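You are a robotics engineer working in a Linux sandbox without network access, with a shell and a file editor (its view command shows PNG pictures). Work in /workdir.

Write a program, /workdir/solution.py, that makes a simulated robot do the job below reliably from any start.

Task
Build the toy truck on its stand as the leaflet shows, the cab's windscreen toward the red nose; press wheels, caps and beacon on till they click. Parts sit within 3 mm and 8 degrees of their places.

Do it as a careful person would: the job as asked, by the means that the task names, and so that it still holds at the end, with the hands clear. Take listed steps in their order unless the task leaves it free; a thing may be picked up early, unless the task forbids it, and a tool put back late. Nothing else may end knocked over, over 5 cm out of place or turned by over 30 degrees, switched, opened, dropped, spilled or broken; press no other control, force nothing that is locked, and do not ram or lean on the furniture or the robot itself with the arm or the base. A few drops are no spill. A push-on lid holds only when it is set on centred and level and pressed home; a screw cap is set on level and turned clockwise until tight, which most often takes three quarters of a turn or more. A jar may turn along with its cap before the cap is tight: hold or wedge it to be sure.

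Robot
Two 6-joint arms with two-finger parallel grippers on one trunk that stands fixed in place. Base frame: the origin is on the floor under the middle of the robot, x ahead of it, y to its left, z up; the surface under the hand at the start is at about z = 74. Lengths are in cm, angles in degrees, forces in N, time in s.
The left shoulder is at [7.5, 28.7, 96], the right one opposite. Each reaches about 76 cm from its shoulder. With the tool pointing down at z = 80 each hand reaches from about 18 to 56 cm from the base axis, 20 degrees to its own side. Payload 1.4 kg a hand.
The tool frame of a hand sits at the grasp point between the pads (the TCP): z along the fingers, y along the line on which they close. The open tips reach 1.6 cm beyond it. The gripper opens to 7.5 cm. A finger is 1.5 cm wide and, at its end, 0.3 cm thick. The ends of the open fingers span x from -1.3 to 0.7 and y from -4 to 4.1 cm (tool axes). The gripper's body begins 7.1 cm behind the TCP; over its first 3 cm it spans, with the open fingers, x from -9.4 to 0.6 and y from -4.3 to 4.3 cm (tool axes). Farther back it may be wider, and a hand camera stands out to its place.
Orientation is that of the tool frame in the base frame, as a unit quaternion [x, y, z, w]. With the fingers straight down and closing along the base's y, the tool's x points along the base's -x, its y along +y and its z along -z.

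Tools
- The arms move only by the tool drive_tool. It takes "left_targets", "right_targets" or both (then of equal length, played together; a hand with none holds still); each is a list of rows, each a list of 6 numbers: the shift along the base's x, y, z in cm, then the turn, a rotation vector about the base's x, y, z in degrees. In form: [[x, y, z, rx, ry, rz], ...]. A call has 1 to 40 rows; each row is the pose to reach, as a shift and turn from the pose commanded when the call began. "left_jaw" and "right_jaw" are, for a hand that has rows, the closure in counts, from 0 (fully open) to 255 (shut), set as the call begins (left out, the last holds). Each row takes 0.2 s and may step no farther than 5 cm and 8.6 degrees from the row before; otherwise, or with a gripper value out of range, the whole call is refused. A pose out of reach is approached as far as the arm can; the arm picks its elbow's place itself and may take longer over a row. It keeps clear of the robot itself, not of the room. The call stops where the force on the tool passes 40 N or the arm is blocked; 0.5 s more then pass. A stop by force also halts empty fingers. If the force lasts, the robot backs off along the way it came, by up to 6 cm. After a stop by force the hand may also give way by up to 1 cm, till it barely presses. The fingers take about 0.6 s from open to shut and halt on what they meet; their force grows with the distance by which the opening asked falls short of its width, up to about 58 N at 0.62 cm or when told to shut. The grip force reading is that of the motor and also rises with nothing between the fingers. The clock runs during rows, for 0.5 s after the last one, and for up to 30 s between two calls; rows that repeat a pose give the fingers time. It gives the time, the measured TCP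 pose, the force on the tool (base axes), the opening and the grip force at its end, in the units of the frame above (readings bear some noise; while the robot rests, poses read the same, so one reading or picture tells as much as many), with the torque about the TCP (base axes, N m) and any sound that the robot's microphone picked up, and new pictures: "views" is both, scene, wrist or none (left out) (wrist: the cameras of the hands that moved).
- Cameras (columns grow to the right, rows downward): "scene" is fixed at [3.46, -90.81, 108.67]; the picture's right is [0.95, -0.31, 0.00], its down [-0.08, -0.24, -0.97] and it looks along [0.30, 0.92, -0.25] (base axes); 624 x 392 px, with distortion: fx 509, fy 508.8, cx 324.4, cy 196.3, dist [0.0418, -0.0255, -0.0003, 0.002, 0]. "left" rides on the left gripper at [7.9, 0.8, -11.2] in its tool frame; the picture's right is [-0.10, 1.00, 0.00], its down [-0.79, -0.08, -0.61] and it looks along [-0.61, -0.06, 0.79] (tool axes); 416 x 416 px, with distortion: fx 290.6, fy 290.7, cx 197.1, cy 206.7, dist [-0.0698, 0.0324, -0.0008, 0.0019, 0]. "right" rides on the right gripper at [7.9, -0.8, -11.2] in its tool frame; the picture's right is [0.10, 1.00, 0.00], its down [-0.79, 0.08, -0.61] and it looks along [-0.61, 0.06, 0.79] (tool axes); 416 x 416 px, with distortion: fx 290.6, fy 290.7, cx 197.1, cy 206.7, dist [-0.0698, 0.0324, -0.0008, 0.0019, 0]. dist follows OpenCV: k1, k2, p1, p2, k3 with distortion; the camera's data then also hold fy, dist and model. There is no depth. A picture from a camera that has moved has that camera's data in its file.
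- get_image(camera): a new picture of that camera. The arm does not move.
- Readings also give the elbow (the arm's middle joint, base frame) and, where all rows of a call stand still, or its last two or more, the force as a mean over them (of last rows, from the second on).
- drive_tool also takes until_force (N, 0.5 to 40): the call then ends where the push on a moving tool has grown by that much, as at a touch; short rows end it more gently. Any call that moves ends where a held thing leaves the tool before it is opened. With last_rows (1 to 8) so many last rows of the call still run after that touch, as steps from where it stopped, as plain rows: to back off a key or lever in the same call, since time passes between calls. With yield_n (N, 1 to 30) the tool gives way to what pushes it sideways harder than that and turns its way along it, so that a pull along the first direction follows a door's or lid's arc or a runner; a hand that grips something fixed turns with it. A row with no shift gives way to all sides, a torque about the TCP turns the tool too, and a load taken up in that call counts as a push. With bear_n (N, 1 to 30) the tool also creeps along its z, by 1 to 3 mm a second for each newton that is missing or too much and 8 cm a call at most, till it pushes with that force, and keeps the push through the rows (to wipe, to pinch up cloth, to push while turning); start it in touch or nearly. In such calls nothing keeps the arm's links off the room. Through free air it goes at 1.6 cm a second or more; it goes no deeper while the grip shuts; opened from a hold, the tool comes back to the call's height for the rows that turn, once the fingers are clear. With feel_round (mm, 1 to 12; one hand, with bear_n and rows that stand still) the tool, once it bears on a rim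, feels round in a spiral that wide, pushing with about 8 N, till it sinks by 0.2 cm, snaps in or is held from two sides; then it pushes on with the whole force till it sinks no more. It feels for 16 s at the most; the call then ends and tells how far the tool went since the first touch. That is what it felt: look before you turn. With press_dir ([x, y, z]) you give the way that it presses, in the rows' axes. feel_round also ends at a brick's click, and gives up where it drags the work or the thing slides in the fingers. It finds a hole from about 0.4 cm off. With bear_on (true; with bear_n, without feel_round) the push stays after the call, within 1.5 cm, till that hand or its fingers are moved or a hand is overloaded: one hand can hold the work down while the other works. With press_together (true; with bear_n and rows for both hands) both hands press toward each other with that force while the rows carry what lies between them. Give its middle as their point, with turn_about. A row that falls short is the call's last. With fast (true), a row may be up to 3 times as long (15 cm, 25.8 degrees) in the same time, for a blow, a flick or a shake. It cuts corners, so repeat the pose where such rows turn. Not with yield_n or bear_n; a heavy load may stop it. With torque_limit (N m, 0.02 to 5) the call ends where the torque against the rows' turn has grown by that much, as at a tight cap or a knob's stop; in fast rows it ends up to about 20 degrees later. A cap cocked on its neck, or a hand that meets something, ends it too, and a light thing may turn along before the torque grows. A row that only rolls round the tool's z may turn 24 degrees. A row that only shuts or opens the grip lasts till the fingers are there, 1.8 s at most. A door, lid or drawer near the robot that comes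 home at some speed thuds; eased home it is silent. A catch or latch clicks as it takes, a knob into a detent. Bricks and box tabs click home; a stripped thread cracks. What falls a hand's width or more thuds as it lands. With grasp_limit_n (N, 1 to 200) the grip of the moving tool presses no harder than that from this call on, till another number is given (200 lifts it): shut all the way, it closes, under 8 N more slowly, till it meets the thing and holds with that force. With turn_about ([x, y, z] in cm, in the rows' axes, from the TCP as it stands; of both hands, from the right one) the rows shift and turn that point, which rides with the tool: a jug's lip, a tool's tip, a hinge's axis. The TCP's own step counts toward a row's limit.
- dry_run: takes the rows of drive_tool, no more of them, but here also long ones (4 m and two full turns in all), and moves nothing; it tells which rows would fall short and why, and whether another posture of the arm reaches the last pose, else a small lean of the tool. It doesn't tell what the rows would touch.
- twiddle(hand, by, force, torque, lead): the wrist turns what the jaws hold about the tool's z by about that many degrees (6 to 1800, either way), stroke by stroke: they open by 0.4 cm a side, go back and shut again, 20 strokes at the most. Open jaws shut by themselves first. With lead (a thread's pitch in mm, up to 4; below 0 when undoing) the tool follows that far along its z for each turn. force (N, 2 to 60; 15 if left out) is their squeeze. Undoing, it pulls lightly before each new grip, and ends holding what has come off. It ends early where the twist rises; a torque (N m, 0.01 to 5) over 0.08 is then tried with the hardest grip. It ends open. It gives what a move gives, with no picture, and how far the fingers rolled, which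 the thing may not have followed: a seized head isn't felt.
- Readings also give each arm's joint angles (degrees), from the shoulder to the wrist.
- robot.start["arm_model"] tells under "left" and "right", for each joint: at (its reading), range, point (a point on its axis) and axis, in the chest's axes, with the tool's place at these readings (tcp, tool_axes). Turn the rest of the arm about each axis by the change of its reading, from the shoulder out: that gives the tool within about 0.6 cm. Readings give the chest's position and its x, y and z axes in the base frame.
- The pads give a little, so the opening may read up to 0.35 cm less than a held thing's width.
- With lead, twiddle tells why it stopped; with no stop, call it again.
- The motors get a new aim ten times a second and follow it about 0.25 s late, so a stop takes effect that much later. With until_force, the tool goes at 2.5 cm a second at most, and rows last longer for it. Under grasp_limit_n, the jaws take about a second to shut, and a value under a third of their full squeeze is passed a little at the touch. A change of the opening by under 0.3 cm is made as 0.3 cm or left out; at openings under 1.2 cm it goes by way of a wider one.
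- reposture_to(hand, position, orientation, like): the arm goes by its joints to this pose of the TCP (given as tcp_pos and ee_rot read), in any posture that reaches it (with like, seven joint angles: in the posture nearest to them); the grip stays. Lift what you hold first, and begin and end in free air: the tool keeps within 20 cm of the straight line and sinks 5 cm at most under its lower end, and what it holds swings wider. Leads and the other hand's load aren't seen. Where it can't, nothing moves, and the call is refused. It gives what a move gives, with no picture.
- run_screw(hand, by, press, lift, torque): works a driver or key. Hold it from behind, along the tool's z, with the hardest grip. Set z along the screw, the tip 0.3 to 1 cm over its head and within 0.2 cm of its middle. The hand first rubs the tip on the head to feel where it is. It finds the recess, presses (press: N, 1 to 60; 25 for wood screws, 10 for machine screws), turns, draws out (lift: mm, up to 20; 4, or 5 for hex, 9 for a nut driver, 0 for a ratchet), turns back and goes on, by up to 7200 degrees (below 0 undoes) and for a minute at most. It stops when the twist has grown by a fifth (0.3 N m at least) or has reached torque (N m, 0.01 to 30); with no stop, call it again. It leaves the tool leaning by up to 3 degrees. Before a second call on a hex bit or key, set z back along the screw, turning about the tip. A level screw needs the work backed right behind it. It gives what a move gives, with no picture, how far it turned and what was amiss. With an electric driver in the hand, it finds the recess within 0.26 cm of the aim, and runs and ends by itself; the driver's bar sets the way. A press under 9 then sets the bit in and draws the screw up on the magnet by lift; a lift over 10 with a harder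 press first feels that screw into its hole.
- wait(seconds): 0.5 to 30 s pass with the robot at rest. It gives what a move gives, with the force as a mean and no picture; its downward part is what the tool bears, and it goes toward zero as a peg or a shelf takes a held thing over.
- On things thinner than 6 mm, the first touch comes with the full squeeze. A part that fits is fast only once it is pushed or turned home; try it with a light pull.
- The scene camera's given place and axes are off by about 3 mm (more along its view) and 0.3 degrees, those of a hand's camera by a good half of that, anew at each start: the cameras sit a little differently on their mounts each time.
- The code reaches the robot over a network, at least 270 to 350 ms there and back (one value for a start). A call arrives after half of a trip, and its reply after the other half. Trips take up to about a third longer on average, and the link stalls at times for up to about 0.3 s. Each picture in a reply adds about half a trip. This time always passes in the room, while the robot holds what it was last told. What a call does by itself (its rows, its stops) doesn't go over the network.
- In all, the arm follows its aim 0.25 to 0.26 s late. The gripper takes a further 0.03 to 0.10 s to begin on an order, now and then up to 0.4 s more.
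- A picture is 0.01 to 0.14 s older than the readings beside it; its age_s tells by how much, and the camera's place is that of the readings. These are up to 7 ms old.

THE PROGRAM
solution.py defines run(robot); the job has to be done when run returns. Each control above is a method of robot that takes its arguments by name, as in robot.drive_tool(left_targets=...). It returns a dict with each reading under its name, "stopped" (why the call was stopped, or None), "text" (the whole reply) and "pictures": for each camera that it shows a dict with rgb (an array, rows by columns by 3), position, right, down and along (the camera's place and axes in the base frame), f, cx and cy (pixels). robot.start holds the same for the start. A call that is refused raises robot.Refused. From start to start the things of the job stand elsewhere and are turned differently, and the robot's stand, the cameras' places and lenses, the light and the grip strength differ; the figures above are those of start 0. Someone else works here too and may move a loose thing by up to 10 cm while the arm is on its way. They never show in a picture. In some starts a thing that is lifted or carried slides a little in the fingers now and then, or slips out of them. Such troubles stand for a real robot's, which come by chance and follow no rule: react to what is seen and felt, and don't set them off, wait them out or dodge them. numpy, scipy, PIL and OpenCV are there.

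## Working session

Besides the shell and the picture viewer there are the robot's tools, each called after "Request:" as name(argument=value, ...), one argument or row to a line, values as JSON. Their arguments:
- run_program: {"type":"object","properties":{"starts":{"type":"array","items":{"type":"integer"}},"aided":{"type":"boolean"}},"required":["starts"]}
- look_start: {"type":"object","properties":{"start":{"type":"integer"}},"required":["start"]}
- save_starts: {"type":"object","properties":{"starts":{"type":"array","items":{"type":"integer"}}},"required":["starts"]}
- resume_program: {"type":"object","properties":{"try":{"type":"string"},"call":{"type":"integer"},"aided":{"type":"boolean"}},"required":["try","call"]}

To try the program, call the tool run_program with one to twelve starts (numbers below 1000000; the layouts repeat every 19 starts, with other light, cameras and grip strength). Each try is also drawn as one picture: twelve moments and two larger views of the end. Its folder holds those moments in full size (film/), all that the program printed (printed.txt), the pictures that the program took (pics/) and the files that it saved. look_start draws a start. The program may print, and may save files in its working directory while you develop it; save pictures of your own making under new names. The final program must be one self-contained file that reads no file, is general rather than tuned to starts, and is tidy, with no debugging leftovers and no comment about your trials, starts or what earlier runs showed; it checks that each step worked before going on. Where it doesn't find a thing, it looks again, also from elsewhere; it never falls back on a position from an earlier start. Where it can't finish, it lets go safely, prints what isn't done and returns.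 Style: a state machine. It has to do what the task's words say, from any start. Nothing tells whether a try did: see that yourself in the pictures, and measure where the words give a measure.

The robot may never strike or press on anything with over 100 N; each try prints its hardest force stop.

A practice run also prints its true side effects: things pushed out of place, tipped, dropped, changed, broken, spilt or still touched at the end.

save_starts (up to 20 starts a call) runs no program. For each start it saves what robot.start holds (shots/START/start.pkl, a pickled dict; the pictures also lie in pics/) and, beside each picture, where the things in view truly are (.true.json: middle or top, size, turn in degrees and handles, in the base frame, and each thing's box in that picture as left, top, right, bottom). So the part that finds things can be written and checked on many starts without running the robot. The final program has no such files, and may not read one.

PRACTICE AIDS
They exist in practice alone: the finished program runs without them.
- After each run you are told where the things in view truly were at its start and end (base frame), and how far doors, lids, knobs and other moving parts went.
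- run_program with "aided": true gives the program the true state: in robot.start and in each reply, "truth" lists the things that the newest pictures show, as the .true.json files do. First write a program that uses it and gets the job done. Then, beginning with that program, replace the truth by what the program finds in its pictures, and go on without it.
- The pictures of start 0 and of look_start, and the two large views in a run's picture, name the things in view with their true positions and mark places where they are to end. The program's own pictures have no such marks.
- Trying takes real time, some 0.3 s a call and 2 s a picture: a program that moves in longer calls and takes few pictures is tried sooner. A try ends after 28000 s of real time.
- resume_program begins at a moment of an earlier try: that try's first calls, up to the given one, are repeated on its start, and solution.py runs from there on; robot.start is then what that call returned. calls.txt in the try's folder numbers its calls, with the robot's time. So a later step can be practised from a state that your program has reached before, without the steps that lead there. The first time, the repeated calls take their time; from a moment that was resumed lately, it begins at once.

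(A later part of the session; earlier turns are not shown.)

```bash
cd /workdir; cat src/d_vision.py
```

```text
# ---------------------------------------------------------------- vision

MAT_TINT = np.array([-0.42, -0.17, np.log(110)])
MARGIN = 10


def chroma(rgb):
    """Log ratios of red and blue to green."""
    logs = np.log(rgb + 4)
    return logs[..., 0] - logs[..., 1], logs[..., 2] - logs[..., 1]


def colour_shares(rgb):
    """For balanced colours, how far each pixel belongs to each of COLOURS (0 to 1)."""
    a, b = chroma(rgb)
    light = rgb.mean(axis=-1)
    lit = ramp(rgb.max(axis=-1), 22, 40)
    neutral = ramp(np.hypot(a - 0.01, b), 0.2, 0.1)
    shares = {
        'any': np.ones_like(a),
        'mat': ramp(a, -0.12, -0.26) * ramp(b, -0.42, -0.32) * ramp(b, 0.12, 0.0),
        'wood': ramp(a, -0.16, -0.02) * ramp(a, 0.42, 0.3) * ramp(b, -0.14, -0.22) * ramp(b, -0.7, -0.55) * lit,
        'red': ramp(a, 0.3, 0.5) * ramp(b + 0.15 * a, -0.36, -0.2) * lit,
        'orange': ramp(a, 0.24, 0.38) * ramp(b + 0.15 * a, -0.2, -0.36) * lit,
        'yellow': ramp(b, -0.45, -0.65) * ramp(a, -0.2, -0.05) * ramp(a, 0.42, 0.3) * lit,
        'blue': ramp(b, 0.1, 0.28) * ramp(a, -0.03, -0.16),
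        'green': ramp(b, -0.27, -0.4) * ramp(a, -0.25, -0.42) * lit,
        'white': neutral * ramp(light, 45, 80),
        'bright': neutral * ramp(light, 90, 115),
        'grey': ramp(np.hypot(a + 0.05, b), 0.26, 0.14) * ramp(light, 25, 45),
        'black': ramp(np.hypot(a, b), 0.34, 0.18) * ramp(light, 100, 75),
    }
    return np.stack([shares[name] for name in COLOURS], axis=-1).astype(np.float32)


class Lens:
    """Takes distortion, colour cast and exposure out of one camera's pictures, going by the green mat."""

    def __init__(self, picture):
        height, width = picture['rgb'].shape[:2]
        self.f = picture['f']
        self.centre = np.array([picture['cx'], picture['cy']]) + MARGIN
        given = np.array([[self.f, 0, picture['cx']], [0, picture.get('fy', self.f), picture['cy']], [0, 0, 1]])
        ideal = np.array([[self.f, 0, self.centre[0]], [0, self.f, self.centre[1]], [0, 0, 1]])
        self.size = (width + 2 * MARGIN, height + 2 * MARGIN)
        self.maps = cv2.initUndistortRectifyMap(given, np.array(picture.get('dist', np.zeros(5)), float), None,
                                                ideal, self.size, cv2.CV_32FC1)
        self.inside = ((self.maps[0] > 3) & (self.maps[0] < width - 4)
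                       & (self.maps[1] > 3) & (self.maps[1] < height - 4))
        self.casts = []

    def develop(self, picture):
        rgb = cv2.remap(picture['rgb'].astype(np.float32), *self.maps, cv2.INTER_CUBIC,
                        borderMode=cv2.BORDER_REPLICATE).clip(0, 255)
        coarse = cv2.resize(rgb, None, fx=0.25, fy=0.25, interpolation=cv2.INTER_AREA)
        a, b = chroma(coarse)
        on_mat = (a < -0.22) & (coarse[..., 1] > 50) & (np.abs(b + 0.17) < 0.22)
        if on_mat.mean() > 0.04:
            self.casts.append([np.median(a[on_mat]), np.median(b[on_mat]),
                               np.log(np.percentile(coarse[on_mat, 1], 80))])
        red, blue, light = np.median(self.casts[-15:], axis=0) - MAT_TINT if self.casts else np.zeros(3)
        return rgb * np.exp(-light - np.array([red, 0, blue])).astype(np.float32)


class View:
    """A picture and the pose of its camera."""

    def __init__(self, lens, picture, camera):
        self.lens, self.camera = lens, camera
        self.rgb = lens.develop(picture)
        self.smooth = cv2.GaussianBlur(self.rgb, (0, 0), 0.6)
        self.shares = colour_shares(self.smooth)
        light = np.log(self.rgb.clip(0).sum(axis=2) + 10)
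        self.ridges = cv2.GaussianBlur(light, (0, 0), 0.7) - cv2.GaussianBlur(light, (0, 0), 1.6)
        self.bare = cv2.erode(colour_shares(cv2.blur(self.rgb, (5, 5)))[..., COLOURS.index('mat')], np.ones((5, 5)))

    def share(self, colour):
        return self.shares[..., COLOURS.index(colour)]

    def project(self, points):
        local = apply(inverse(self.camera), points)
        return self.lens.centre + self.lens.f * local[..., :2] / np.maximum(local[..., 2:], 0.5)

    def rays(self, pixels):
        flat = (np.asarray(pixels, float) - self.lens.centre) / self.lens.f
        return unit(np.concatenate([flat, np.ones_like(flat[..., :1])], axis=-1)) @ self.camera[:3, :3].T

    def on_level(self, pixels, height):
        rays, eye = self.rays(pixels), self.camera[:3, 3]
        return eye + rays * (height - eye[2]) / np.minimum(rays[..., 2:], -1e-3)

    def strange_slopes(self, others):
        """The slopes of the brightness, but for those at the edges of these shapes."""
        slopes = np.dstack(np.gradient(cv2.GaussianBlur(np.log(self.rgb.sum(axis=2) + 10), (0, 0), 0.9))[::-1])
        for shape, frame in others:
            edges = Edges(self, shape, frame, 0, [item for item in others if item[1] is not frame])
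            for pixel in edges.pixels.round().astype(int).tolist() if len(edges.points) else ():
                cv2.circle(slopes, pixel, 3, (0, 0), -1)
        return slopes

    def sees(self, points, others=()):
        """Which points lie in the picture with nothing known in front of them."""
        pixels = np.round(self.project(points)).astype(int)
        seen = ((pixels >= 0) & (pixels < self.lens.size)).all(axis=1)
        seen &= (points - self.camera[:3, 3]) @ self.camera[:3, 2] > 1
        seen[seen] = self.lens.inside[pixels[seen, 1], pixels[seen, 0]]
        eye = self.camera[:3, 3]
        rays = unit(points - eye)
        for shape, frame in others:
            to_middle = apply(frame, shape.middle) - eye
            near = seen & (to_middle @ to_middle - (rays @ to_middle) ** 2 < (shape.radius + 0.2) ** 2)
            if near.any():
                back = inverse(frame)
                seen[near] = ~shape.hides(apply(back, eye), apply(back, points[near]), grow=0.05, short=0.2)
        return seen


def sample(image, pixels):
    return cv2.remap(image, pixels[..., 0].astype(np.float32), pixels[..., 1].astype(np.float32),
                     cv2.INTER_LINEAR, borderMode=cv2.BORDER_REPLICATE)


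class Edges:
    """The edge points of a shape that a view should show, and what it shows across each of them."""

    STEP = 0.5

    def __init__(self, view, shape, frame, reach, others=()):
        self.view = view
        eye = apply(inverse(frame), view.camera[:3, 3])
        sight = eye - shape.points
        left, right = (sight * shape.left).sum(axis=1) > 0, (sight * shape.right).sum(axis=1) > 0
        index = np.flatnonzero((left != right) | (left & shape.sharp))
        index = index[view.sees(apply(frame, shape.points[index]), others)]
        if len(index):
            index = index[~shape.hides(eye, shape.points[index], grow=-0.01)]
        self.points, self.weights = shape.points[index], shape.weights[index]
        if not len(index):
            return
        self.pixels = view.project(apply(frame, self.points))
        along = view.project(apply(frame, self.points + 0.01 * shape.tangents[index])) - self.pixels
        along = unit(along)
        rightward = np.c_[-along[:, 1], along[:, 0]]
        left, right = left[index], right[index]
        self.normals = np.where(left[:, None], rightward, -rightward)
        inner = np.where(left, shape.colours[index, 0], shape.colours[index, 1])
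        outer = np.where(left & right, shape.colours[index, 1], -1)
        beside = view.rays(self.pixels + 1.5 * self.normals) @ frame[:3, :3]
        before_own = outer < 0
        before_own[before_own] = shape.hides(eye, eye + 200 * beside[before_own])
        outer[before_own] = 0
        self.telling = np.where((outer < 0) & (inner > 0) | shape.telling[index], 1.0, 0.1) * self.weights
        self.telling[inner == COLOURS.index('black')] *= 0.35
        self.along, self.inner, self.outer = along, inner, outer
        if reach:
            self.scan(reach)

    def best_shifts(self, radius, count=1):
        """The shifts (px) of all points together at which the colours beside them suit best."""
        chosen = np.flatnonzero((self.inner > 0) & (self.telling > 0.5 * self.weights))
        chosen = chosen[::max(1, len(chosen) // 250)]
        if not len(chosen):
            return np.zeros((1, 2))
        steps = np.arange(-int(radius / 2), int(radius / 2) + 1) * 2
        shifts = np.stack(np.meshgrid(steps, steps), axis=-1).reshape(-1, 2)
        shares = []
        for side in (-2.5, 2.5):
            pixels = np.round(self.pixels[chosen] + side * self.normals[chosen]).astype(int) + shifts[:, None]
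            pixels = pixels.clip(0, np.array(self.view.lens.size) - 1)
            shares.append(self.view.shares[pixels[..., 1], pixels[..., 0], self.inner[chosen]])
        nearness = 1 - 0.1 * (shifts ** 2).sum(axis=1) / radius ** 2
        scores = (shares[0] * (1 - shares[1])) @ self.weights[chosen] * nearness
        best = []
        for _ in range(count):
            best.append(shifts[scores.argmax()])
            scores[np.linalg.norm(shifts - best[-1], axis=1) < 7] = -1
        return np.array(best)

    def outlined(self, slopes, shifts):
        """For each shift (px) of all points together, the share of them across which the brightness has a slope."""
        across = (sample(slopes, self.pixels + shifts[:, None]) * self.normals).sum(axis=2)
        return ramp(np.abs(across), 0.01, 0.05) @ self.telling / self.telling.sum()

    def scan(self, reach):
        """Finds the colour steps across each point and rates how well they suit its faces."""
        along, inner, outer = self.along, self.inner, self.outer
        pad = 5
        steps = np.arange(-int(reach / self.STEP) - pad, int(reach / self.STEP) + pad + 1) * self.STEP
        line = self.pixels[:, None] + steps[None, :, None] * self.normals[:, None]
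        rgb = sum(sample(self.view.rgb, line + k * along[:, None]) for k in (-1, 0, 1)) / 3
        change = rgb[:, 4:] + rgb[:, 3:-1] - rgb[:, 1:-3] - rgb[:, :-4]
        level = cv2.blur(rgb.mean(axis=2), (13, 1))[:, 2:-2] + 25
        grey = change.mean(axis=2)
        strength = np.sqrt(0.5 * grey ** 2 + 1.5 * ((change - grey[..., None]) ** 2).sum(axis=2))
        before, here, after = (strength[:, pad - 2 + k:strength.shape[1] - pad + 2 + k] for k in (-1, 0, 1))
        bend = np.minimum(before - 2 * here + after, -1e-6)
        self.offsets = steps[pad:-pad] + self.STEP * np.clip(0.5 * (before - after) / bend, -0.5, 0.5)
        contrast = here / level[:, pad - 2:level.shape[1] - pad + 2]
        column, row = np.moveaxis(np.round(line).astype(int).clip(0, np.array(self.view.lens.size) - 1), -1, 0)
        own, other = (self.view.shares[row, column, colour[:, None]] for colour in (inner, np.maximum(outer, 0)))
        middle = rgb.shape[1] // 2
        self.telling = self.telling * (0.15 + 0.85 * ramp(rgb[:, middle - 5:middle + 6].max(axis=(1, 2)), 35, 75))
        count = here.shape[1]
        within = np.maximum(own[:, :count], own[:, 2:count + 2])
        beyond = np.where((outer < 0)[:, None], 1 - 0.85 * np.minimum(own[:, -count:], own[:, -count - 2:-2]),
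                          np.maximum(other[:, -count:], other[:, -count - 2:-2]))
        beyond = np.where(((inner == 0) & (outer < 0))[:, None], 1, beyond)
        self.steps = ((here >= before) & (here > after)) * ramp(contrast, 0.05, 0.3)
        self.ratings = self.steps * (0.15 + 0.85 * within * beyond)

    def found(self, frame):
        """Per point: how clear a step, of whatever colours, lies within a pixel of it."""
        moved = ((self.view.project(apply(frame, self.points)) - self.pixels) * self.normals).sum(axis=1)
        return (np.minimum(2 * self.steps, 1) * ramp(np.abs(self.offsets - moved[:, None]), 1.1, 0.6)).max(axis=1)

    def match(self, frame, width):
        """Per point: how far the best step lies from it (px), its rating, and the gain of a twist."""
        world = apply(frame, self.points)
        moved = ((self.view.project(world) - self.pixels) * self.normals).sum(axis=1)
        gaps = self.offsets - moved[:, None]
        ratings = self.ratings / (1 + (gaps / width) ** 2) ** 2
        best = np.arange(len(gaps)), ratings.argmax(axis=1)
        local = apply(inverse(self.view.camera), world)
        depth = local[:, 2:]
        slope = np.c_[self.normals, -(self.normals * local[:, :2]).sum(axis=1, keepdims=True) / depth]
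        slope = (self.view.lens.f * slope / depth) @ self.view.camera[:3, :3].T
        return gaps[best], ratings[best], np.c_[slope, np.cross(world - frame[:3, 3], slope)]


class Lines(Edges):
    """The stretches of the mat's grid that a view should show, and the bright ridges across each of them."""

    def __init__(self, view, grid, frame, reach, others=()):
        self.view = view
        ends = view.project(apply(frame, grid.spots[:, [0, -1]]))
        normals = unit((ends[:, 1] - ends[:, 0])[:, ::-1] * [-1, 1])
        beside = view.project(apply(frame, grid.points + np.cross(EZ, grid.tangents))) - ends.mean(axis=1)
        spacings, lengths = np.abs((beside * normals).sum(axis=1)), np.linalg.norm(ends[:, 1] - ends[:, 0], axis=1)
        telling = ramp(spacings, 5, 11) * ramp(lengths, 4, 20)
        index = np.flatnonzero((telling > 0.15) & view.sees(apply(frame, grid.points)))
        index = index[view.sees(apply(frame, grid.spots[index, ::8].reshape(-1, 3)), others).reshape(-1, 3).all(axis=1)]
        if len(index):
            index = index[sample(view.bare, view.project(apply(frame, grid.spots[index]))).min(axis=1) > 0.5]
        self.points, self.spots, self.lengthwise = grid.points[index], grid.spots[index], grid.tangents[index, 0] > 0
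        self.trace, self.normals, self.telling = view.project(apply(frame, self.spots)), normals[index], telling[index]
        self.pixels, self.weights = self.trace[:, 8], 6 * self.telling
        if reach and len(index):
            self.scan(reach)

    def ridges(self, pixels):
        """The mean ridge along each stretch, for pixels by stretch, spot and step."""
        return sample(self.view.ridges, pixels.reshape(len(pixels), -1, 2)).reshape(pixels.shape[:3]).mean(axis=1)

    def nearest_shift(self, frame):
        """The shift of the grid in its plane, by half a square at most, that lays it on the ridges."""
        shift, steps = np.zeros(3), np.linspace(-1, 1, 51)
        for across, chosen in ((EX, ~self.lengthwise), (EY, self.lengthwise)):
            if chosen.any():
                spots = apply(frame, self.spots[chosen][:, :, None] + steps[:, None] * across)
                profile = self.telling[chosen] @ self.ridges(self.view.project(spots)).clip(0, 0.03) ** 2
                shift += across * steps[cv2.GaussianBlur(profile[None], (0, 1), 2.5).argmax()]
        return shift

    def contrast(self):
        """How far the ridges on the lines stand out from the grain beside them, for the fainter way of lines."""
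        profiles = self.ridges(self.trace[:, :, None]
                               + np.array([0, -6, -4, 4, 6])[:, None] * self.normals[:, None, None])
        ways = [way for way in (self.lengthwise, ~self.lengthwise) if way.sum() > 3]
        ridge = min((np.average(profiles[way, 0].clip(-0.03, 0.03), weights=self.telling[way]) for way in ways),
                    default=0)
        return ridge / (1.5 * np.median(np.abs(profiles[:, 1:])))

    def scan(self, reach):
        steps = np.arange(-int(reach / self.STEP) - 1, int(reach / self.STEP) + 2) * self.STEP
        profiles = self.ridges(self.trace[:, :, None] + steps[:, None] * self.normals[:, None, None])
        before, here, after = profiles[:, :-2], profiles[:, 1:-1], profiles[:, 2:]
        bend = np.minimum(before - 2 * here + after, -1e-9)
        self.offsets = steps[1:-1] + self.STEP * np.clip(0.5 * (before - after) / bend, -0.5, 0.5)
        peaks = (here >= before) & (here > after)
        self.steps = self.ratings = peaks * ramp(here, 0.004, 0.016) * ramp(here, 0.16, 0.1)


def scanner(shape):
    return Lines if shape is GRID else Edges


class Fit:
    """The pose of a shape that best suits the edges in some views and a prior guess.

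    quality is the share of the expected edge that was found with its colours, and support its amount;
    match is the share that was found with any colours.
    """

    NOISE = 1.0

    def __init__(self, shape, guess, covariance, views, others=(), widths=(6, 3, 1.5, 0.8), start=None):
        self.frame = guess if start is None else start
        prior = np.linalg.inv(covariance)
        self.information = np.zeros((6, 6))
        self.quality = self.match = self.support = self.expected = 0.0
        for width in widths:
            scans = [scanner(shape)(view, shape, self.frame, 2 * width + 1.5, others) for view in views]
            scans = [scan for scan in scans if len(scan.points)]
            if not scans:
                break
            for _ in range(4):
                gaps, ratings, gains = (np.concatenate(part) for part in
                                        zip(*(scan.match(self.frame, width) for scan in scans)))
                shares = np.concatenate([scan.weights for scan in scans])
                weights = shares * ratings / (self.NOISE ** 2 + 0.25 * width ** 2)
                self.information = gains.T @ (gains * weights[:, None])
                pull = gains.T @ (weights * gaps) + prior @ twist_between(self.frame, guess)
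                self.frame = twisted(self.frame, np.linalg.solve(self.information + prior, pull))
            telling = np.concatenate([scan.telling for scan in scans])
            self.support, self.expected = (telling * ratings).sum(), telling.sum()
            self.quality = self.support / self.expected
            self.match = telling @ np.concatenate([scan.found(self.frame) for scan in scans]) / self.expected
        self.covariance = np.linalg.inv(self.information + prior)
        change = twist_between(guess, self.frame)
        self.pull = prior @ change
        self.surprise = change @ self.pull


def silhouette(view, shape, frame, mask, value, corner=(0, 0), rim=0):
    """Paints a shape's outline into a mask whose first pixel lies at the given corner."""
    for solid in shape.solids:
        corners = apply(frame, solid.corners)
        depths = (corners - view.camera[:3, 3]) @ view.camera[:3, 2] - 2
        front, back = corners[depths > 0], corners[depths <= 0]
        if len(front):
            shares = depths[depths > 0, None] / (depths[depths > 0, None] - depths[depths <= 0])
            cuts = front[:, None] + shares[..., None] * (back - front[:, None])
            pixels = view.project(np.r_[front, cuts.reshape(-1, 3)]) - corner
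            hull = cv2.convexHull(np.round(4 * pixels).astype(np.int32))
            cv2.fillConvexPoly(mask, hull, value, shift=2)
            if rim:
                cv2.polylines(mask, [hull], True, value, rim, shift=2)


class Patch:
    """The part of a picture round a pixel that has the colours of one kind of part."""

    def __init__(self, view, kind, pixel, others):
        self.view, self.kind, self.shape = view, kind, kind.shape
        distance = np.linalg.norm(view.on_level(pixel, MAT_LEVEL + 1) - view.camera[:3, 3])
        radius = 1.7 * kind.shape.radius * view.lens.f / distance
        pixel = np.clip(pixel, 0, np.array(view.lens.size) - 1)
        self.corner = np.maximum(np.round(pixel - radius - 4), 0).astype(int)
        window = tuple(slice(low, int(middle + radius + 5)) for low, middle in zip(self.corner[::-1], pixel[::-1]))
        self.clear = view.lens.inside[window].astype(np.uint8)
        for shape, frame in others:
            if shape.radius < 20 or shape is LEAFLET.shape and kind.colour == 'bright':
                silhouette(view, shape, frame, self.clear, 0, self.corner)
        self.own = np.max([view.share(colour)[window] for colour in kind.colours], axis=0) * self.clear
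        key = ((view.share(kind.colour)[window] > 0.5) * self.clear).astype(np.uint8)
        count, labels, stats, middles = cv2.connectedComponentsWithStats(key)
        apart = np.linalg.norm(middles[1:] + self.corner - pixel, axis=1) - np.sqrt(stats[1:, cv2.CC_STAT_AREA])
        self.key = labels == (1 + apart.argmin() if count > 1 else -1)
        self.pixels = np.moveaxis(np.mgrid[:self.clear.shape[0], :self.clear.shape[1]][::-1], 0, -1) + self.corner
        self.near = (np.linalg.norm(self.pixels - pixel, axis=-1) < 0.84 * radius) & (self.clear > 0)
        self.rgb = np.dstack([view.rgb[window], self.own * (0 if kind.colour == 'bright' else 200)])

    def overlap(self, frame):
        """How well the shape at this pose covers the patch, and the patch fills it (0 to 1)."""
        mask = np.zeros(self.clear.shape, np.uint8)
        silhouette(self.view, self.shape, frame, mask, 1, self.corner)
        mask = (mask & self.clear) > 0
        return self.own[mask].sum() / (mask.sum() + (self.key & ~mask).sum() + 1)

    def shading(self, frame):
        """The share of the variation round the pixel that a softly lit sleeve at this pose explains."""
        back, planes = inverse(frame), self.shape.solids[0].planes
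        eye, rays = apply(back, self.view.camera[:3, 3]), self.view.rays(self.pixels) @ back[:3, :3].T
        rates = rays @ planes[:, :3].T
        crossings = -(planes[:, :3] @ eye + planes[:, 3]) / np.where(np.abs(rates) < 1e-9, 1e-9, rates)
        entries = np.where(rates < 0, crossings, 0)
        depths = entries.max(axis=-1, keepdims=True)
        hit = depths < np.where(rates >= 0, crossings, 999).min(axis=-1, keepdims=True)
        hole = np.linalg.norm((eye + depths * rays)[..., :2], axis=-1) < 0.26
        terms = hit * np.dstack([hit, planes[entries.argmax(axis=-1), :3], hole])
        terms, rgb = cv2.GaussianBlur(terms.astype(np.float32), (0, 0), 0.8)[self.near], self.rgb[self.near]
        if len(rgb) < 50:
            return 0.0
        terms, rgb = terms - terms.mean(axis=0), rgb - rgb.mean(axis=0)
        damping = np.diag([1, *[1 + 0.01 * hit.sum()] * 3, 1])
        rest = rgb - terms @ np.linalg.solve(terms.T @ terms + damping, terms.T @ rgb)
        return 1 - (rest ** 2).sum() / ((rgb ** 2).sum() + 1)

    def rate(self, fit):
        """Gives a fit its merit. A small sleeve's outline says little about how it lies, so its shading counts too."""
        fit.overlap = self.overlap(fit.frame)
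        fit.bonus = self.shading(fit.frame) - 0.85 if self.kind in SLEEVES else 0
        fit.merit = fit.quality + fit.overlap + 5 * fit.bonus
        return fit.merit

    def filling(self, frame):
        """The share of what shows of the shape at this pose that has its colours."""
        mask = np.zeros(self.clear.shape, np.uint8)
        silhouette(self.view, self.shape, frame, mask, 1, self.corner)
        mask = (mask & self.clear) > 0
        return (self.own[mask].sum() + 20) / (mask.sum() + 20)
```

```bash
cd /workdir; cat edge.py; sed -n 1,200p rec.py | cut -c1-200; cat src/a_geom.py
```

```text
exec(open('ck.py').read())
from replay import records
def dec(r): return dict(r,pictures={k:dict(p,rgb=cv2.imdecode(p['rgb'],1)) for k,p in r['pictures'].items()})
d='runs/030_start217'; log=records(d+'/log.pkl')
job,st=restore(d,261,None); sc=job.scene
for n in (262,263,264,265,268,269):
    h=job.hands['left']; h.take(dec(log[n][2])); v=h.view
    others=sc.blockers('left'); masks=[i for i in others if i[0] is not MAT.shape]
    for pixel,area in sc.blobs(v,'red',masks):
        p=v.on_level(pixel,MAT_LEVEL+1)
        if np.linalg.norm(p[:2]-[33.7,31.3])>3: continue
        print(n,v.anchored,'off',sc.off_mat(p))
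        for f in sc.identify(v,WHEEL,pixel,others)[:2]: print('   ',f.guess[:3,3],f.guess[:3,2],'->',f.frame[:3,3],f.frame[:3,2],'m %.2f q %.2f ov %.2f su %.0f'%(f.merit,f.quality,f.overlap,f.surprise),sc.convincing(v,WHEEL,f,others))
import pickle, time, traceback, os, sys, types, re
np.set_printoptions(precision=2,suppress=True,linewidth=220)
cv2.setNumThreads(1)
START=int(re.findall(r'start(\d+)',os.getcwd())[0]) if 'start' in os.getcwd() else -1
class Limit(BaseException): pass
class Rec:
    def __init__(s,robot):
        s.robot=robot; s.start=robot.start; s.Refused=robot.Refused; s.log=[]; s.t0=time.time(); s.inside=0; s.n=0; s.keep('start',{},robot.start)
    def keep(s,n,kw,r):
        r=dict(r); r['pictures']={k:dict(p,rgb=cv2.imencode('.png',p['rgb'],[cv2.IMWRITE_PNG_COMPRESSION,1])[1]) for k,p in r.get('pictures',{}).items() if k!='scene'}
        s.last=r
        with open('log.pkl','ab') as f: pickle.dump((n,kw,r),f)
    def __getattr__(s,name):
        if name.startswith('__'): raise AttributeError(name)
        def call(**kw):
            if s.n>=s.limit or os.path.exists('/workdir/STOP'): raise Limit('dev limit')
            t=time.time(); r=getattr(s.robot,name)(**kw); s.inside+=time.time()-t; s.n+=1; s.keep(name,kw,r)
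            note('  #%d %s stop=%s'%(s.n,name,r.get('stopped'))) if r.get('stopped') else None
            return r
        return call
KINDS={k.name:k for k in [CHASSIS,STAND,MAT,LEAFLET]+LOOSE_KINDS}
class Pk(pickle.Pickler):
    def persistent_id(s,o):
        if isinstance(o,Kind): return ('kind',o.name)
        if isinstance(o,Shape):
            for k in KINDS.values():
                if k.shape is o: return ('shape',k.name)
        if isinstance(o,Rec): return ('robot',0)
        if isinstance(o,(View,Patch,Edges)): return ('none',0)
        if isinstance(o,type) and globals().get(o.__name__) is o and o.__module__==Job.__module__: return ('class',o.__name__)
        if isinstance(o,dict) and 'pictures' in o: return ('dict',{k:v for k,v in o.items() if k!='pictures'})
class Up(pickle.Unpickler):
    def persistent_load(s,p):
        return {'kind':lambda:KINDS[p[1]],'shape':lambda:KINDS[p[1]].shape,'robot':lambda:s.robot,'none':lambda:None,'class':lambda:globals()[p[1]],'dict':lambda:p[1]}[p[0]]()
def note(*a):
    with open('notes.txt','a') as f: print(*a,file=f)
def checkpoint(job,robot,state):
    os.makedirs('ck',exist_ok=True)
    for l in job.scene.lenses.values(): l.__dict__.setdefault('x',0)
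    maps={h:(l.__dict__.pop('maps'),l.__dict__.pop('inside')) for h,l in job.scene.lenses.items()}
    with open('ck/%d.pkl'%robot.n,'wb') as f: Pk(f).dump((job,state))
    for h,l in job.scene.lenses.items(): l.maps,l.inside=maps[h]
    if not os.path.exists('ck/maps.pkl'): pickle.dump(maps,open('ck/maps.pkl','wb'))
Thing.doubted=Thing.astray=False; Job.mishap=False; Job.nudges=0; Scene.missing=None
def restore(folder,n,robot):
    u=Up(open('%s/ck/%d.pkl'%(folder,n),'rb')); u.robot=robot; job,state=u.load(); maps=pickle.load(open(folder+'/ck/maps.pkl','rb'))
    for h,l in job.scene.lenses.items(): l.maps,l.inside=maps[h]
    if robot: robot.n=n; open('first.txt','w').write(str(n))
    return job,state
def brief(v): return ' '.join('%s:%.0f,%.0f/%d/%.0f%s'%(str(k)[:3],100*x.quality,100*x.match,x.support,x.surprise,'' if x.taken else '!') for k,x in v.fits.items() if x.expected>8 and k.kind not in (M
ROBOT=[None]
_observe=Scene.observe
def _obs(self,hand,picture,*a):
    v=_observe(self,hand,picture,*a); n=ROBOT[0].n; note("  #%d %s %s%s"%(n,hand[0],"" if v.anchored else "NOGRID ",brief(v)))
    with open('seen.pkl','ab') as f: pickle.dump((n,hand,v.camera,self.lenses[hand].casts[-15:],self.frame(hand),self.openings[hand],[(t.kind.name,self.frame(t),t in v.fits and v.fits[t].taken) for t 
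    return v
Scene.observe=_obs
def extra(r): return ' | '.join(l for l in r['text'].split('\n') if not re.match(r'(left|right|chest|clock|head|stops so|taken)',l) or 'out of reach' in l)[:200]
NAMES={'drive motor':'motor','bottle cap wheel':'wheel','spacer':'spacer','post cap':'cap','truck cab':'cab','battery pack':'battery','truck deck':'deck','beacon':'beacon'}
def true_err(job,t):
    tr=ROBOT[0].last.get('truth') or []; tr=tr.get('things',[]) if isinstance(tr,dict) else tr
    c=apply(job.scene.frame(t),t.shape.middle); d=[np.array(x['centre'])-c for x in tr if NAMES.get(x['name'])==t.kind.name]
    return min(d,key=np.linalg.norm) if d else None
def offs(job):
    if not job.thing or not job.seat or job.spin is None or job.thing not in job.scene.things: return ''
    seat=job.seat; F=job.scene.frame(job.thing); S=seat.pose()@job.spin; B=job.scene.frame(seat.base.thing)[:3,:3]
    tw=twist_between(S,F); r=job.hand.reading; h=job.hand.name
    ang=angle_between(F[:3,2],S[:3,2])/DEG if job.thing.kind.spun else B.T@tw[3:]/DEG
    return '#%d off %s ang %s F %s w %.2f %s'%(ROBOT[0].n,B.T@tw[:3],np.round(ang,1),(B.T@np.array(r[h+'_ft_force'])).round(0),r[h+'_grip_width'],extra(r))
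STATES='nudge survey choose look_over search study plan pick put_down bring insert release check squeeze press recover inspect finish'.split()
def wrap(name):
    f=getattr(Job,name)
    def g(self):
        if name not in ('choose','plan','release'): checkpoint(self,ROBOT[0],name)
        note('%s @%d %s %s'%(name,ROBOT[0].n,self.thing,self.hand))
        if name=='release': note('  I in',offs(self))
        try: r=f(self)
        except Setback as e: note('  SETBACK @%d %s: %s'%(ROBOT[0].n,name,e)); raise
        except Exception as e: note('  SETBACK CRASH @%d %s: %s'%(ROBOT[0].n,name,traceback.format_exc())); print('CRASH',traceback.format_exc()[-300:]); raise
        if name=='plan' and self.move and r==self.pick:
            m=self.move; note('  move',self.thing,m.hand,'w',m.width,'cost %.1f'%m.cost,'z',(m.source@m.grasp)[:3,2],(m.target@m.grasp)[:3,2],'from',m.source[:3,3].round(1),'to',m.target[:3,3].round(1
        if name=='survey' and getattr(ROBOT[0],'survey_only',0): report(self); return None
        if name=='check': note('  I sits',self.thing,offs(self))
        return r
    g.__name__=name; setattr(Job,name,g)
def after(cls,name,fn):
    f=getattr(cls,name)
    def g(self,*a,**k):
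        r=f(self,*a,**k)
        try: fn(self,r,*a)
        except Exception as e: note('  LOGERR',name,e)
        return r
    setattr(cls,name,g)
JOB=[None]
def report(job):
    checkpoint(job,ROBOT[0],'choose')
    print('count',' '.join('%s%d'%(k.name[:3],len(job.scene.of_kind(k))) for k in LOOSE_KINDS if len(job.scene.of_kind(k))!=k.count),'leaflet',bool(job.scene.leaflet))
after(Job,'line_up',lambda s,r,o:note('  I mouth',s.thing,offs(s)))
after(Hand,'advance',lambda s,r,*a:note('  I   adv',offs(JOB[0])) if s.load and JOB[0].seat and JOB[0].spin is not None else None)
after(Hand,'push',lambda s,r,*a:note('  I push #%d'%ROBOT[0].n,r,a[2],s.tool[:3,3]-a[0][:3,3],extra(s.reading)))
after(Hand,'shut',lambda s,r,*a:note('  I jaws #%d'%ROBOT[0].n,s.opening,s.reading[s.name+'_finger_force'],extra(s.reading)))
after(Job,'verdict',lambda s,r,seat:note('  I verdict #%d'%ROBOT[0].n,seat.kind,r,s.scene.filling(s.hand.view,seat.thing,seat.pose())))
after(Scene,'relocate',lambda s,r,v,t,*d:r and note('  relocate #%d'%ROBOT[0].n,t,brief(v)))
def start_job(robot,resume=None,limit=1500,prepare=None,survey_only=0):
    r=Rec(robot); r.survey_only=survey_only; ROBOT[0]=r; r.limit=limit
    for s in STATES: wrap(s)
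    try:
        if resume: job,state=restore('/workdir/runs/'+resume[0],resume[1],r); state=resume[2] if len(resume)>2 else state
        else: job,state=Job(r),'find_chassis'
        JOB[0]=job
        if prepare: prepare(job)
        job.run(getattr(job,state))
    except (Exception,Limit): print(traceback.format_exc()[-400:]); note(traceback.format_exc())
    print('calls',r.n,'real %.0f cpu %.0f'%(time.time()-r.t0,time.process_time()))
"""Builds the toy truck on its stand, step by step as the leaflet shows.

The hand cameras follow every part by its edges, and a Kalman filter learns the arms' errors from what they see.
Job, at the end of the file, is the state machine. Lengths are in cm and poses are 4 x 4 matrices; angles are in
radians, but for the plain numbers in tables, deviations and directions of sight, which are in degrees.
"""
from contextlib import suppress
from functools import lru_cache
from itertools import product

import cv2
import numpy as np
from scipy.spatial import ConvexHull, cKDTree
from scipy.spatial.transform import Rotation

# ---------------------------------------------------------------- geometry

DEG = np.pi / 180
EX, EY, EZ = np.eye(3)


def unit(v):
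    v = np.asarray(v, float)
    return v / (np.linalg.norm(v, axis=-1, keepdims=True) + 1e-12)


def turn(axis, angle=1.0):
    """Rotation matrix of the rotation vector axis * angle."""
    return cv2.Rodrigues(np.asarray(axis, float) * angle)[0]


def rotvec(matrix):
    sine = np.array([matrix[2, 1] - matrix[1, 2], matrix[0, 2] - matrix[2, 0], matrix[1, 0] - matrix[0, 1]]) / 2
    size, cosine = np.sqrt(sine @ sine), (matrix[0, 0] + matrix[1, 1] + matrix[2, 2] - 1) / 2
    if cosine < -0.9:
        return Rotation.from_matrix(matrix).as_rotvec()
    return sine * np.arctan2(size, cosine) / max(size, 1e-12)


def pose(position=(0, 0, 0), rotation=None):
    result = np.eye(4)
    result[:3, 3] = position
    if rotation is not None:
        result[:3, :3] = rotation
    return result


def flat_pose(x, y, z, yaw):
    return pose((x, y, z), turn(EZ, yaw))


def yaw_of(frame):
    return np.arctan2(frame[1, 0], frame[0, 0])


def inverse(frame):
    return pose(-frame[:3, :3].T @ frame[:3, 3], frame[:3, :3].T)


def apply(frame, points):
    return np.asarray(points, float) @ frame[:3, :3].T + frame[:3, 3]


def shifted(frame, offset):
    return pose(frame[:3, 3] + offset, frame[:3, :3])


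def twisted(frame, twist):
    """The frame shifted by twist[:3] and turned about its origin by twist[3:], in base axes."""
    return pose(frame[:3, 3] + twist[:3], turn(twist[3:]) @ frame[:3, :3])


def twist_between(start, end):
    return np.r_[end[:3, 3] - start[:3, 3], rotvec(end[:3, :3] @ start[:3, :3].T)]


def about(point, rotation):
    """The motion that turns space about a point."""
    return pose(point - rotation @ point, rotation)


def swing(source, target):
    """The least rotation that takes one direction into another."""
    axis = np.cross(source, target)
    angle = np.arctan2(np.linalg.norm(axis), np.dot(source, target))
    if np.linalg.norm(axis) < 1e-9:
        axis = np.cross(source, np.eye(3)[np.argmin(np.abs(source))])
    return turn(unit(axis), angle)


def axes_from(y_axis, z_axis):
    """Rotation with the given y axis and a z axis as near as may be to the given one."""
    y_axis = unit(y_axis)
    x_axis = unit(np.cross(y_axis, z_axis))
    return np.column_stack([x_axis, y_axis, np.cross(x_axis, y_axis)])


def angle_between(a, b):
    return np.arccos(np.clip(np.dot(unit(a), unit(b)), -1, 1))


def spread(shift, rotation, axes=None):
    """Covariance of a twist from its deviations (cm, degrees) along the given axes."""
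    deviations = np.r_[np.broadcast_to(shift, 3), np.broadcast_to(rotation, 3) * DEG]
    basis = np.kron(np.eye(2), np.eye(3) if axes is None else axes)
    return basis @ np.diag(deviations ** 2) @ basis.T


def ramp(value, zero, one):
    return np.clip((value - zero) / (one - zero), 0, 1)
```

```bash
cd /workdir; for r in 233 237; do echo == $r; cat runs/033_start$r/printed.txt; grep -n -E "SETBACK|sits wheel|click" runs/033_start$r/notes.txt | cut -c1-170; done; ls runs/033_start247/ck | sort -n | tr '\n' ' '
```

```text
== 233
Setback: the motor is not to be seen clearly.
Setback: the cap is not to be seen clearly.
Setback: the cap is not to be seen clearly.
calls 586 real 2496 cpu 257
193:  SETBACK @151 study: the motor is not to be seen clearly
284:  I sits wheel #208 off [ 0.01 -0.06  0.14] ang 1.4 F [-1. -1.  1.] w 4.68 
292:  I sits wheel #214 off [0. 0. 0.] ang 0.0 F [-1. -2.  1.] w 4.90 
332:  I sits wheel #240 off [0.01 0.05 0.16] ang 1.5 F [-0.  2. -0.] w 4.78 
340:  I sits wheel #246 off [-0.01 -0.01 -0.02] ang 0.3 F [-1.  2.  4.] w 4.99 
380:  I sits wheel #273 off [-0.01  0.02  0.23] ang 1.7 F [-1.  1. -0.] w 4.68 
388:  I sits wheel #279 off [-0.   -0.01  0.03] ang 0.8 F [-0.  2. -0.] w 4.90 
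445:  I sits wheel #318 off [-0.02  0.    0.2 ] ang 2.0 F [-2. -1. -2.] w 4.78 
453:  I sits wheel #324 off [-0.02  0.02  0.02] ang 0.5 F [ 0. -1. -1.] w 4.90 
598:  SETBACK @407 study: the cap is not to be seen clearly
707:  SETBACK @476 study: the cap is not to be seen clearly
== 237
Setback: no room to press the part home.
Setback: the wheel did not click.
calls 604 real 2761 cpu 267
274:  I sits wheel #200 off [-0.   -0.03  0.17] ang 1.1 F [-1. -1.  3.] w 4.79 
282:  I sits wheel #206 off [-0.03 -0.01  0.01] ang 0.6 F [ 0.  0. -4.] w 4.88 
324:  I sits wheel #234 off [-0.02  0.02  0.19] ang 1.2 F [-2.  2.  3.] w 4.75 
326:  SETBACK @234 squeeze: no room to press the part home
332:  I sits wheel #236 off [-0.04  0.02  0.2 ] ang 1.5 F [ 0. -1. -0.] w 4.75 
338:  SETBACK @243 squeeze: the wheel did not click
344:  I sits wheel #245 off [-0.03  0.03  0.09] ang 2.3 F [-3. -0. -4.] w 4.98 
352:  I sits wheel #251 off [ 0.    0.   -0.01] ang 0.3 F [1. 1. 6.] w 4.98 
396:  I sits wheel #278 off [-0.03  0.01  0.21] ang 2.4 F [-0.  1.  0.] w 4.77 
404:  I sits wheel #284 off [ 0.01 -0.01  0.02] ang 0.2 F [0. 1. 1.] w 4.88 
444:  I sits wheel #311 off [-0.02 -0.01  0.2 ] ang 2.6 F [ 2. -0. -3.] w 4.75 
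452:  I sits wheel #317 off [0.01 0.01 0.  ] ang 0.5 F [ 1. -1. -0.] w 5.00 
maps.pkl 2.pkl 25.pkl 26.pkl 32.pkl 37.pkl 38.pkl 44.pkl 45.pkl 50.pkl 51.pkl 57.pkl 61.pkl 62.pkl 68.pkl 69.pkl 77.pkl 78.pkl 85.pkl 89.pkl 90.pkl 96.pkl 97.pkl 105.pkl 107.pkl 113.pkl 117.pkl 118.pkl 124.pkl 125.pkl 126.pkl 127.pkl 133.pkl 137.pkl 138.pkl 144.pkl 145.pkl 153.pkl 155.pkl 156.pkl 162.pkl 167.pkl 168.pkl 174.pkl 175.pkl 182.pkl 188.pkl 189.pkl 195.pkl 199.pkl 200.pkl 207.pkl 208.pkl 224.pkl 230.pkl 232.pkl 238.pkl 243.pkl 244.pkl 251.pkl 252.pkl 275.pkl 281.pkl 282.pkl 288.pkl 292.pkl 293.pkl 300.pkl 301.pkl 309.pkl 316.pkl 317.pkl 323.pkl 324.pkl 332.pkl 333.pkl 339.pkl 340.pkl 347.pkl 348.pkl 354.pkl 356.pkl 364.pkl 366.pkl 372.pkl 376.pkl 377.pkl 384.pkl 385.pkl 391.pkl 392.pkl 399.pkl 401.pkl 402.pkl 406.pkl 409.pkl 428.pkl 433.pkl 436.pkl 456.pkl 461.pkl 480.pkl 485.pkl 507.pkl 512.pkl 530.pkl 534.pkl 555.pkl 
```

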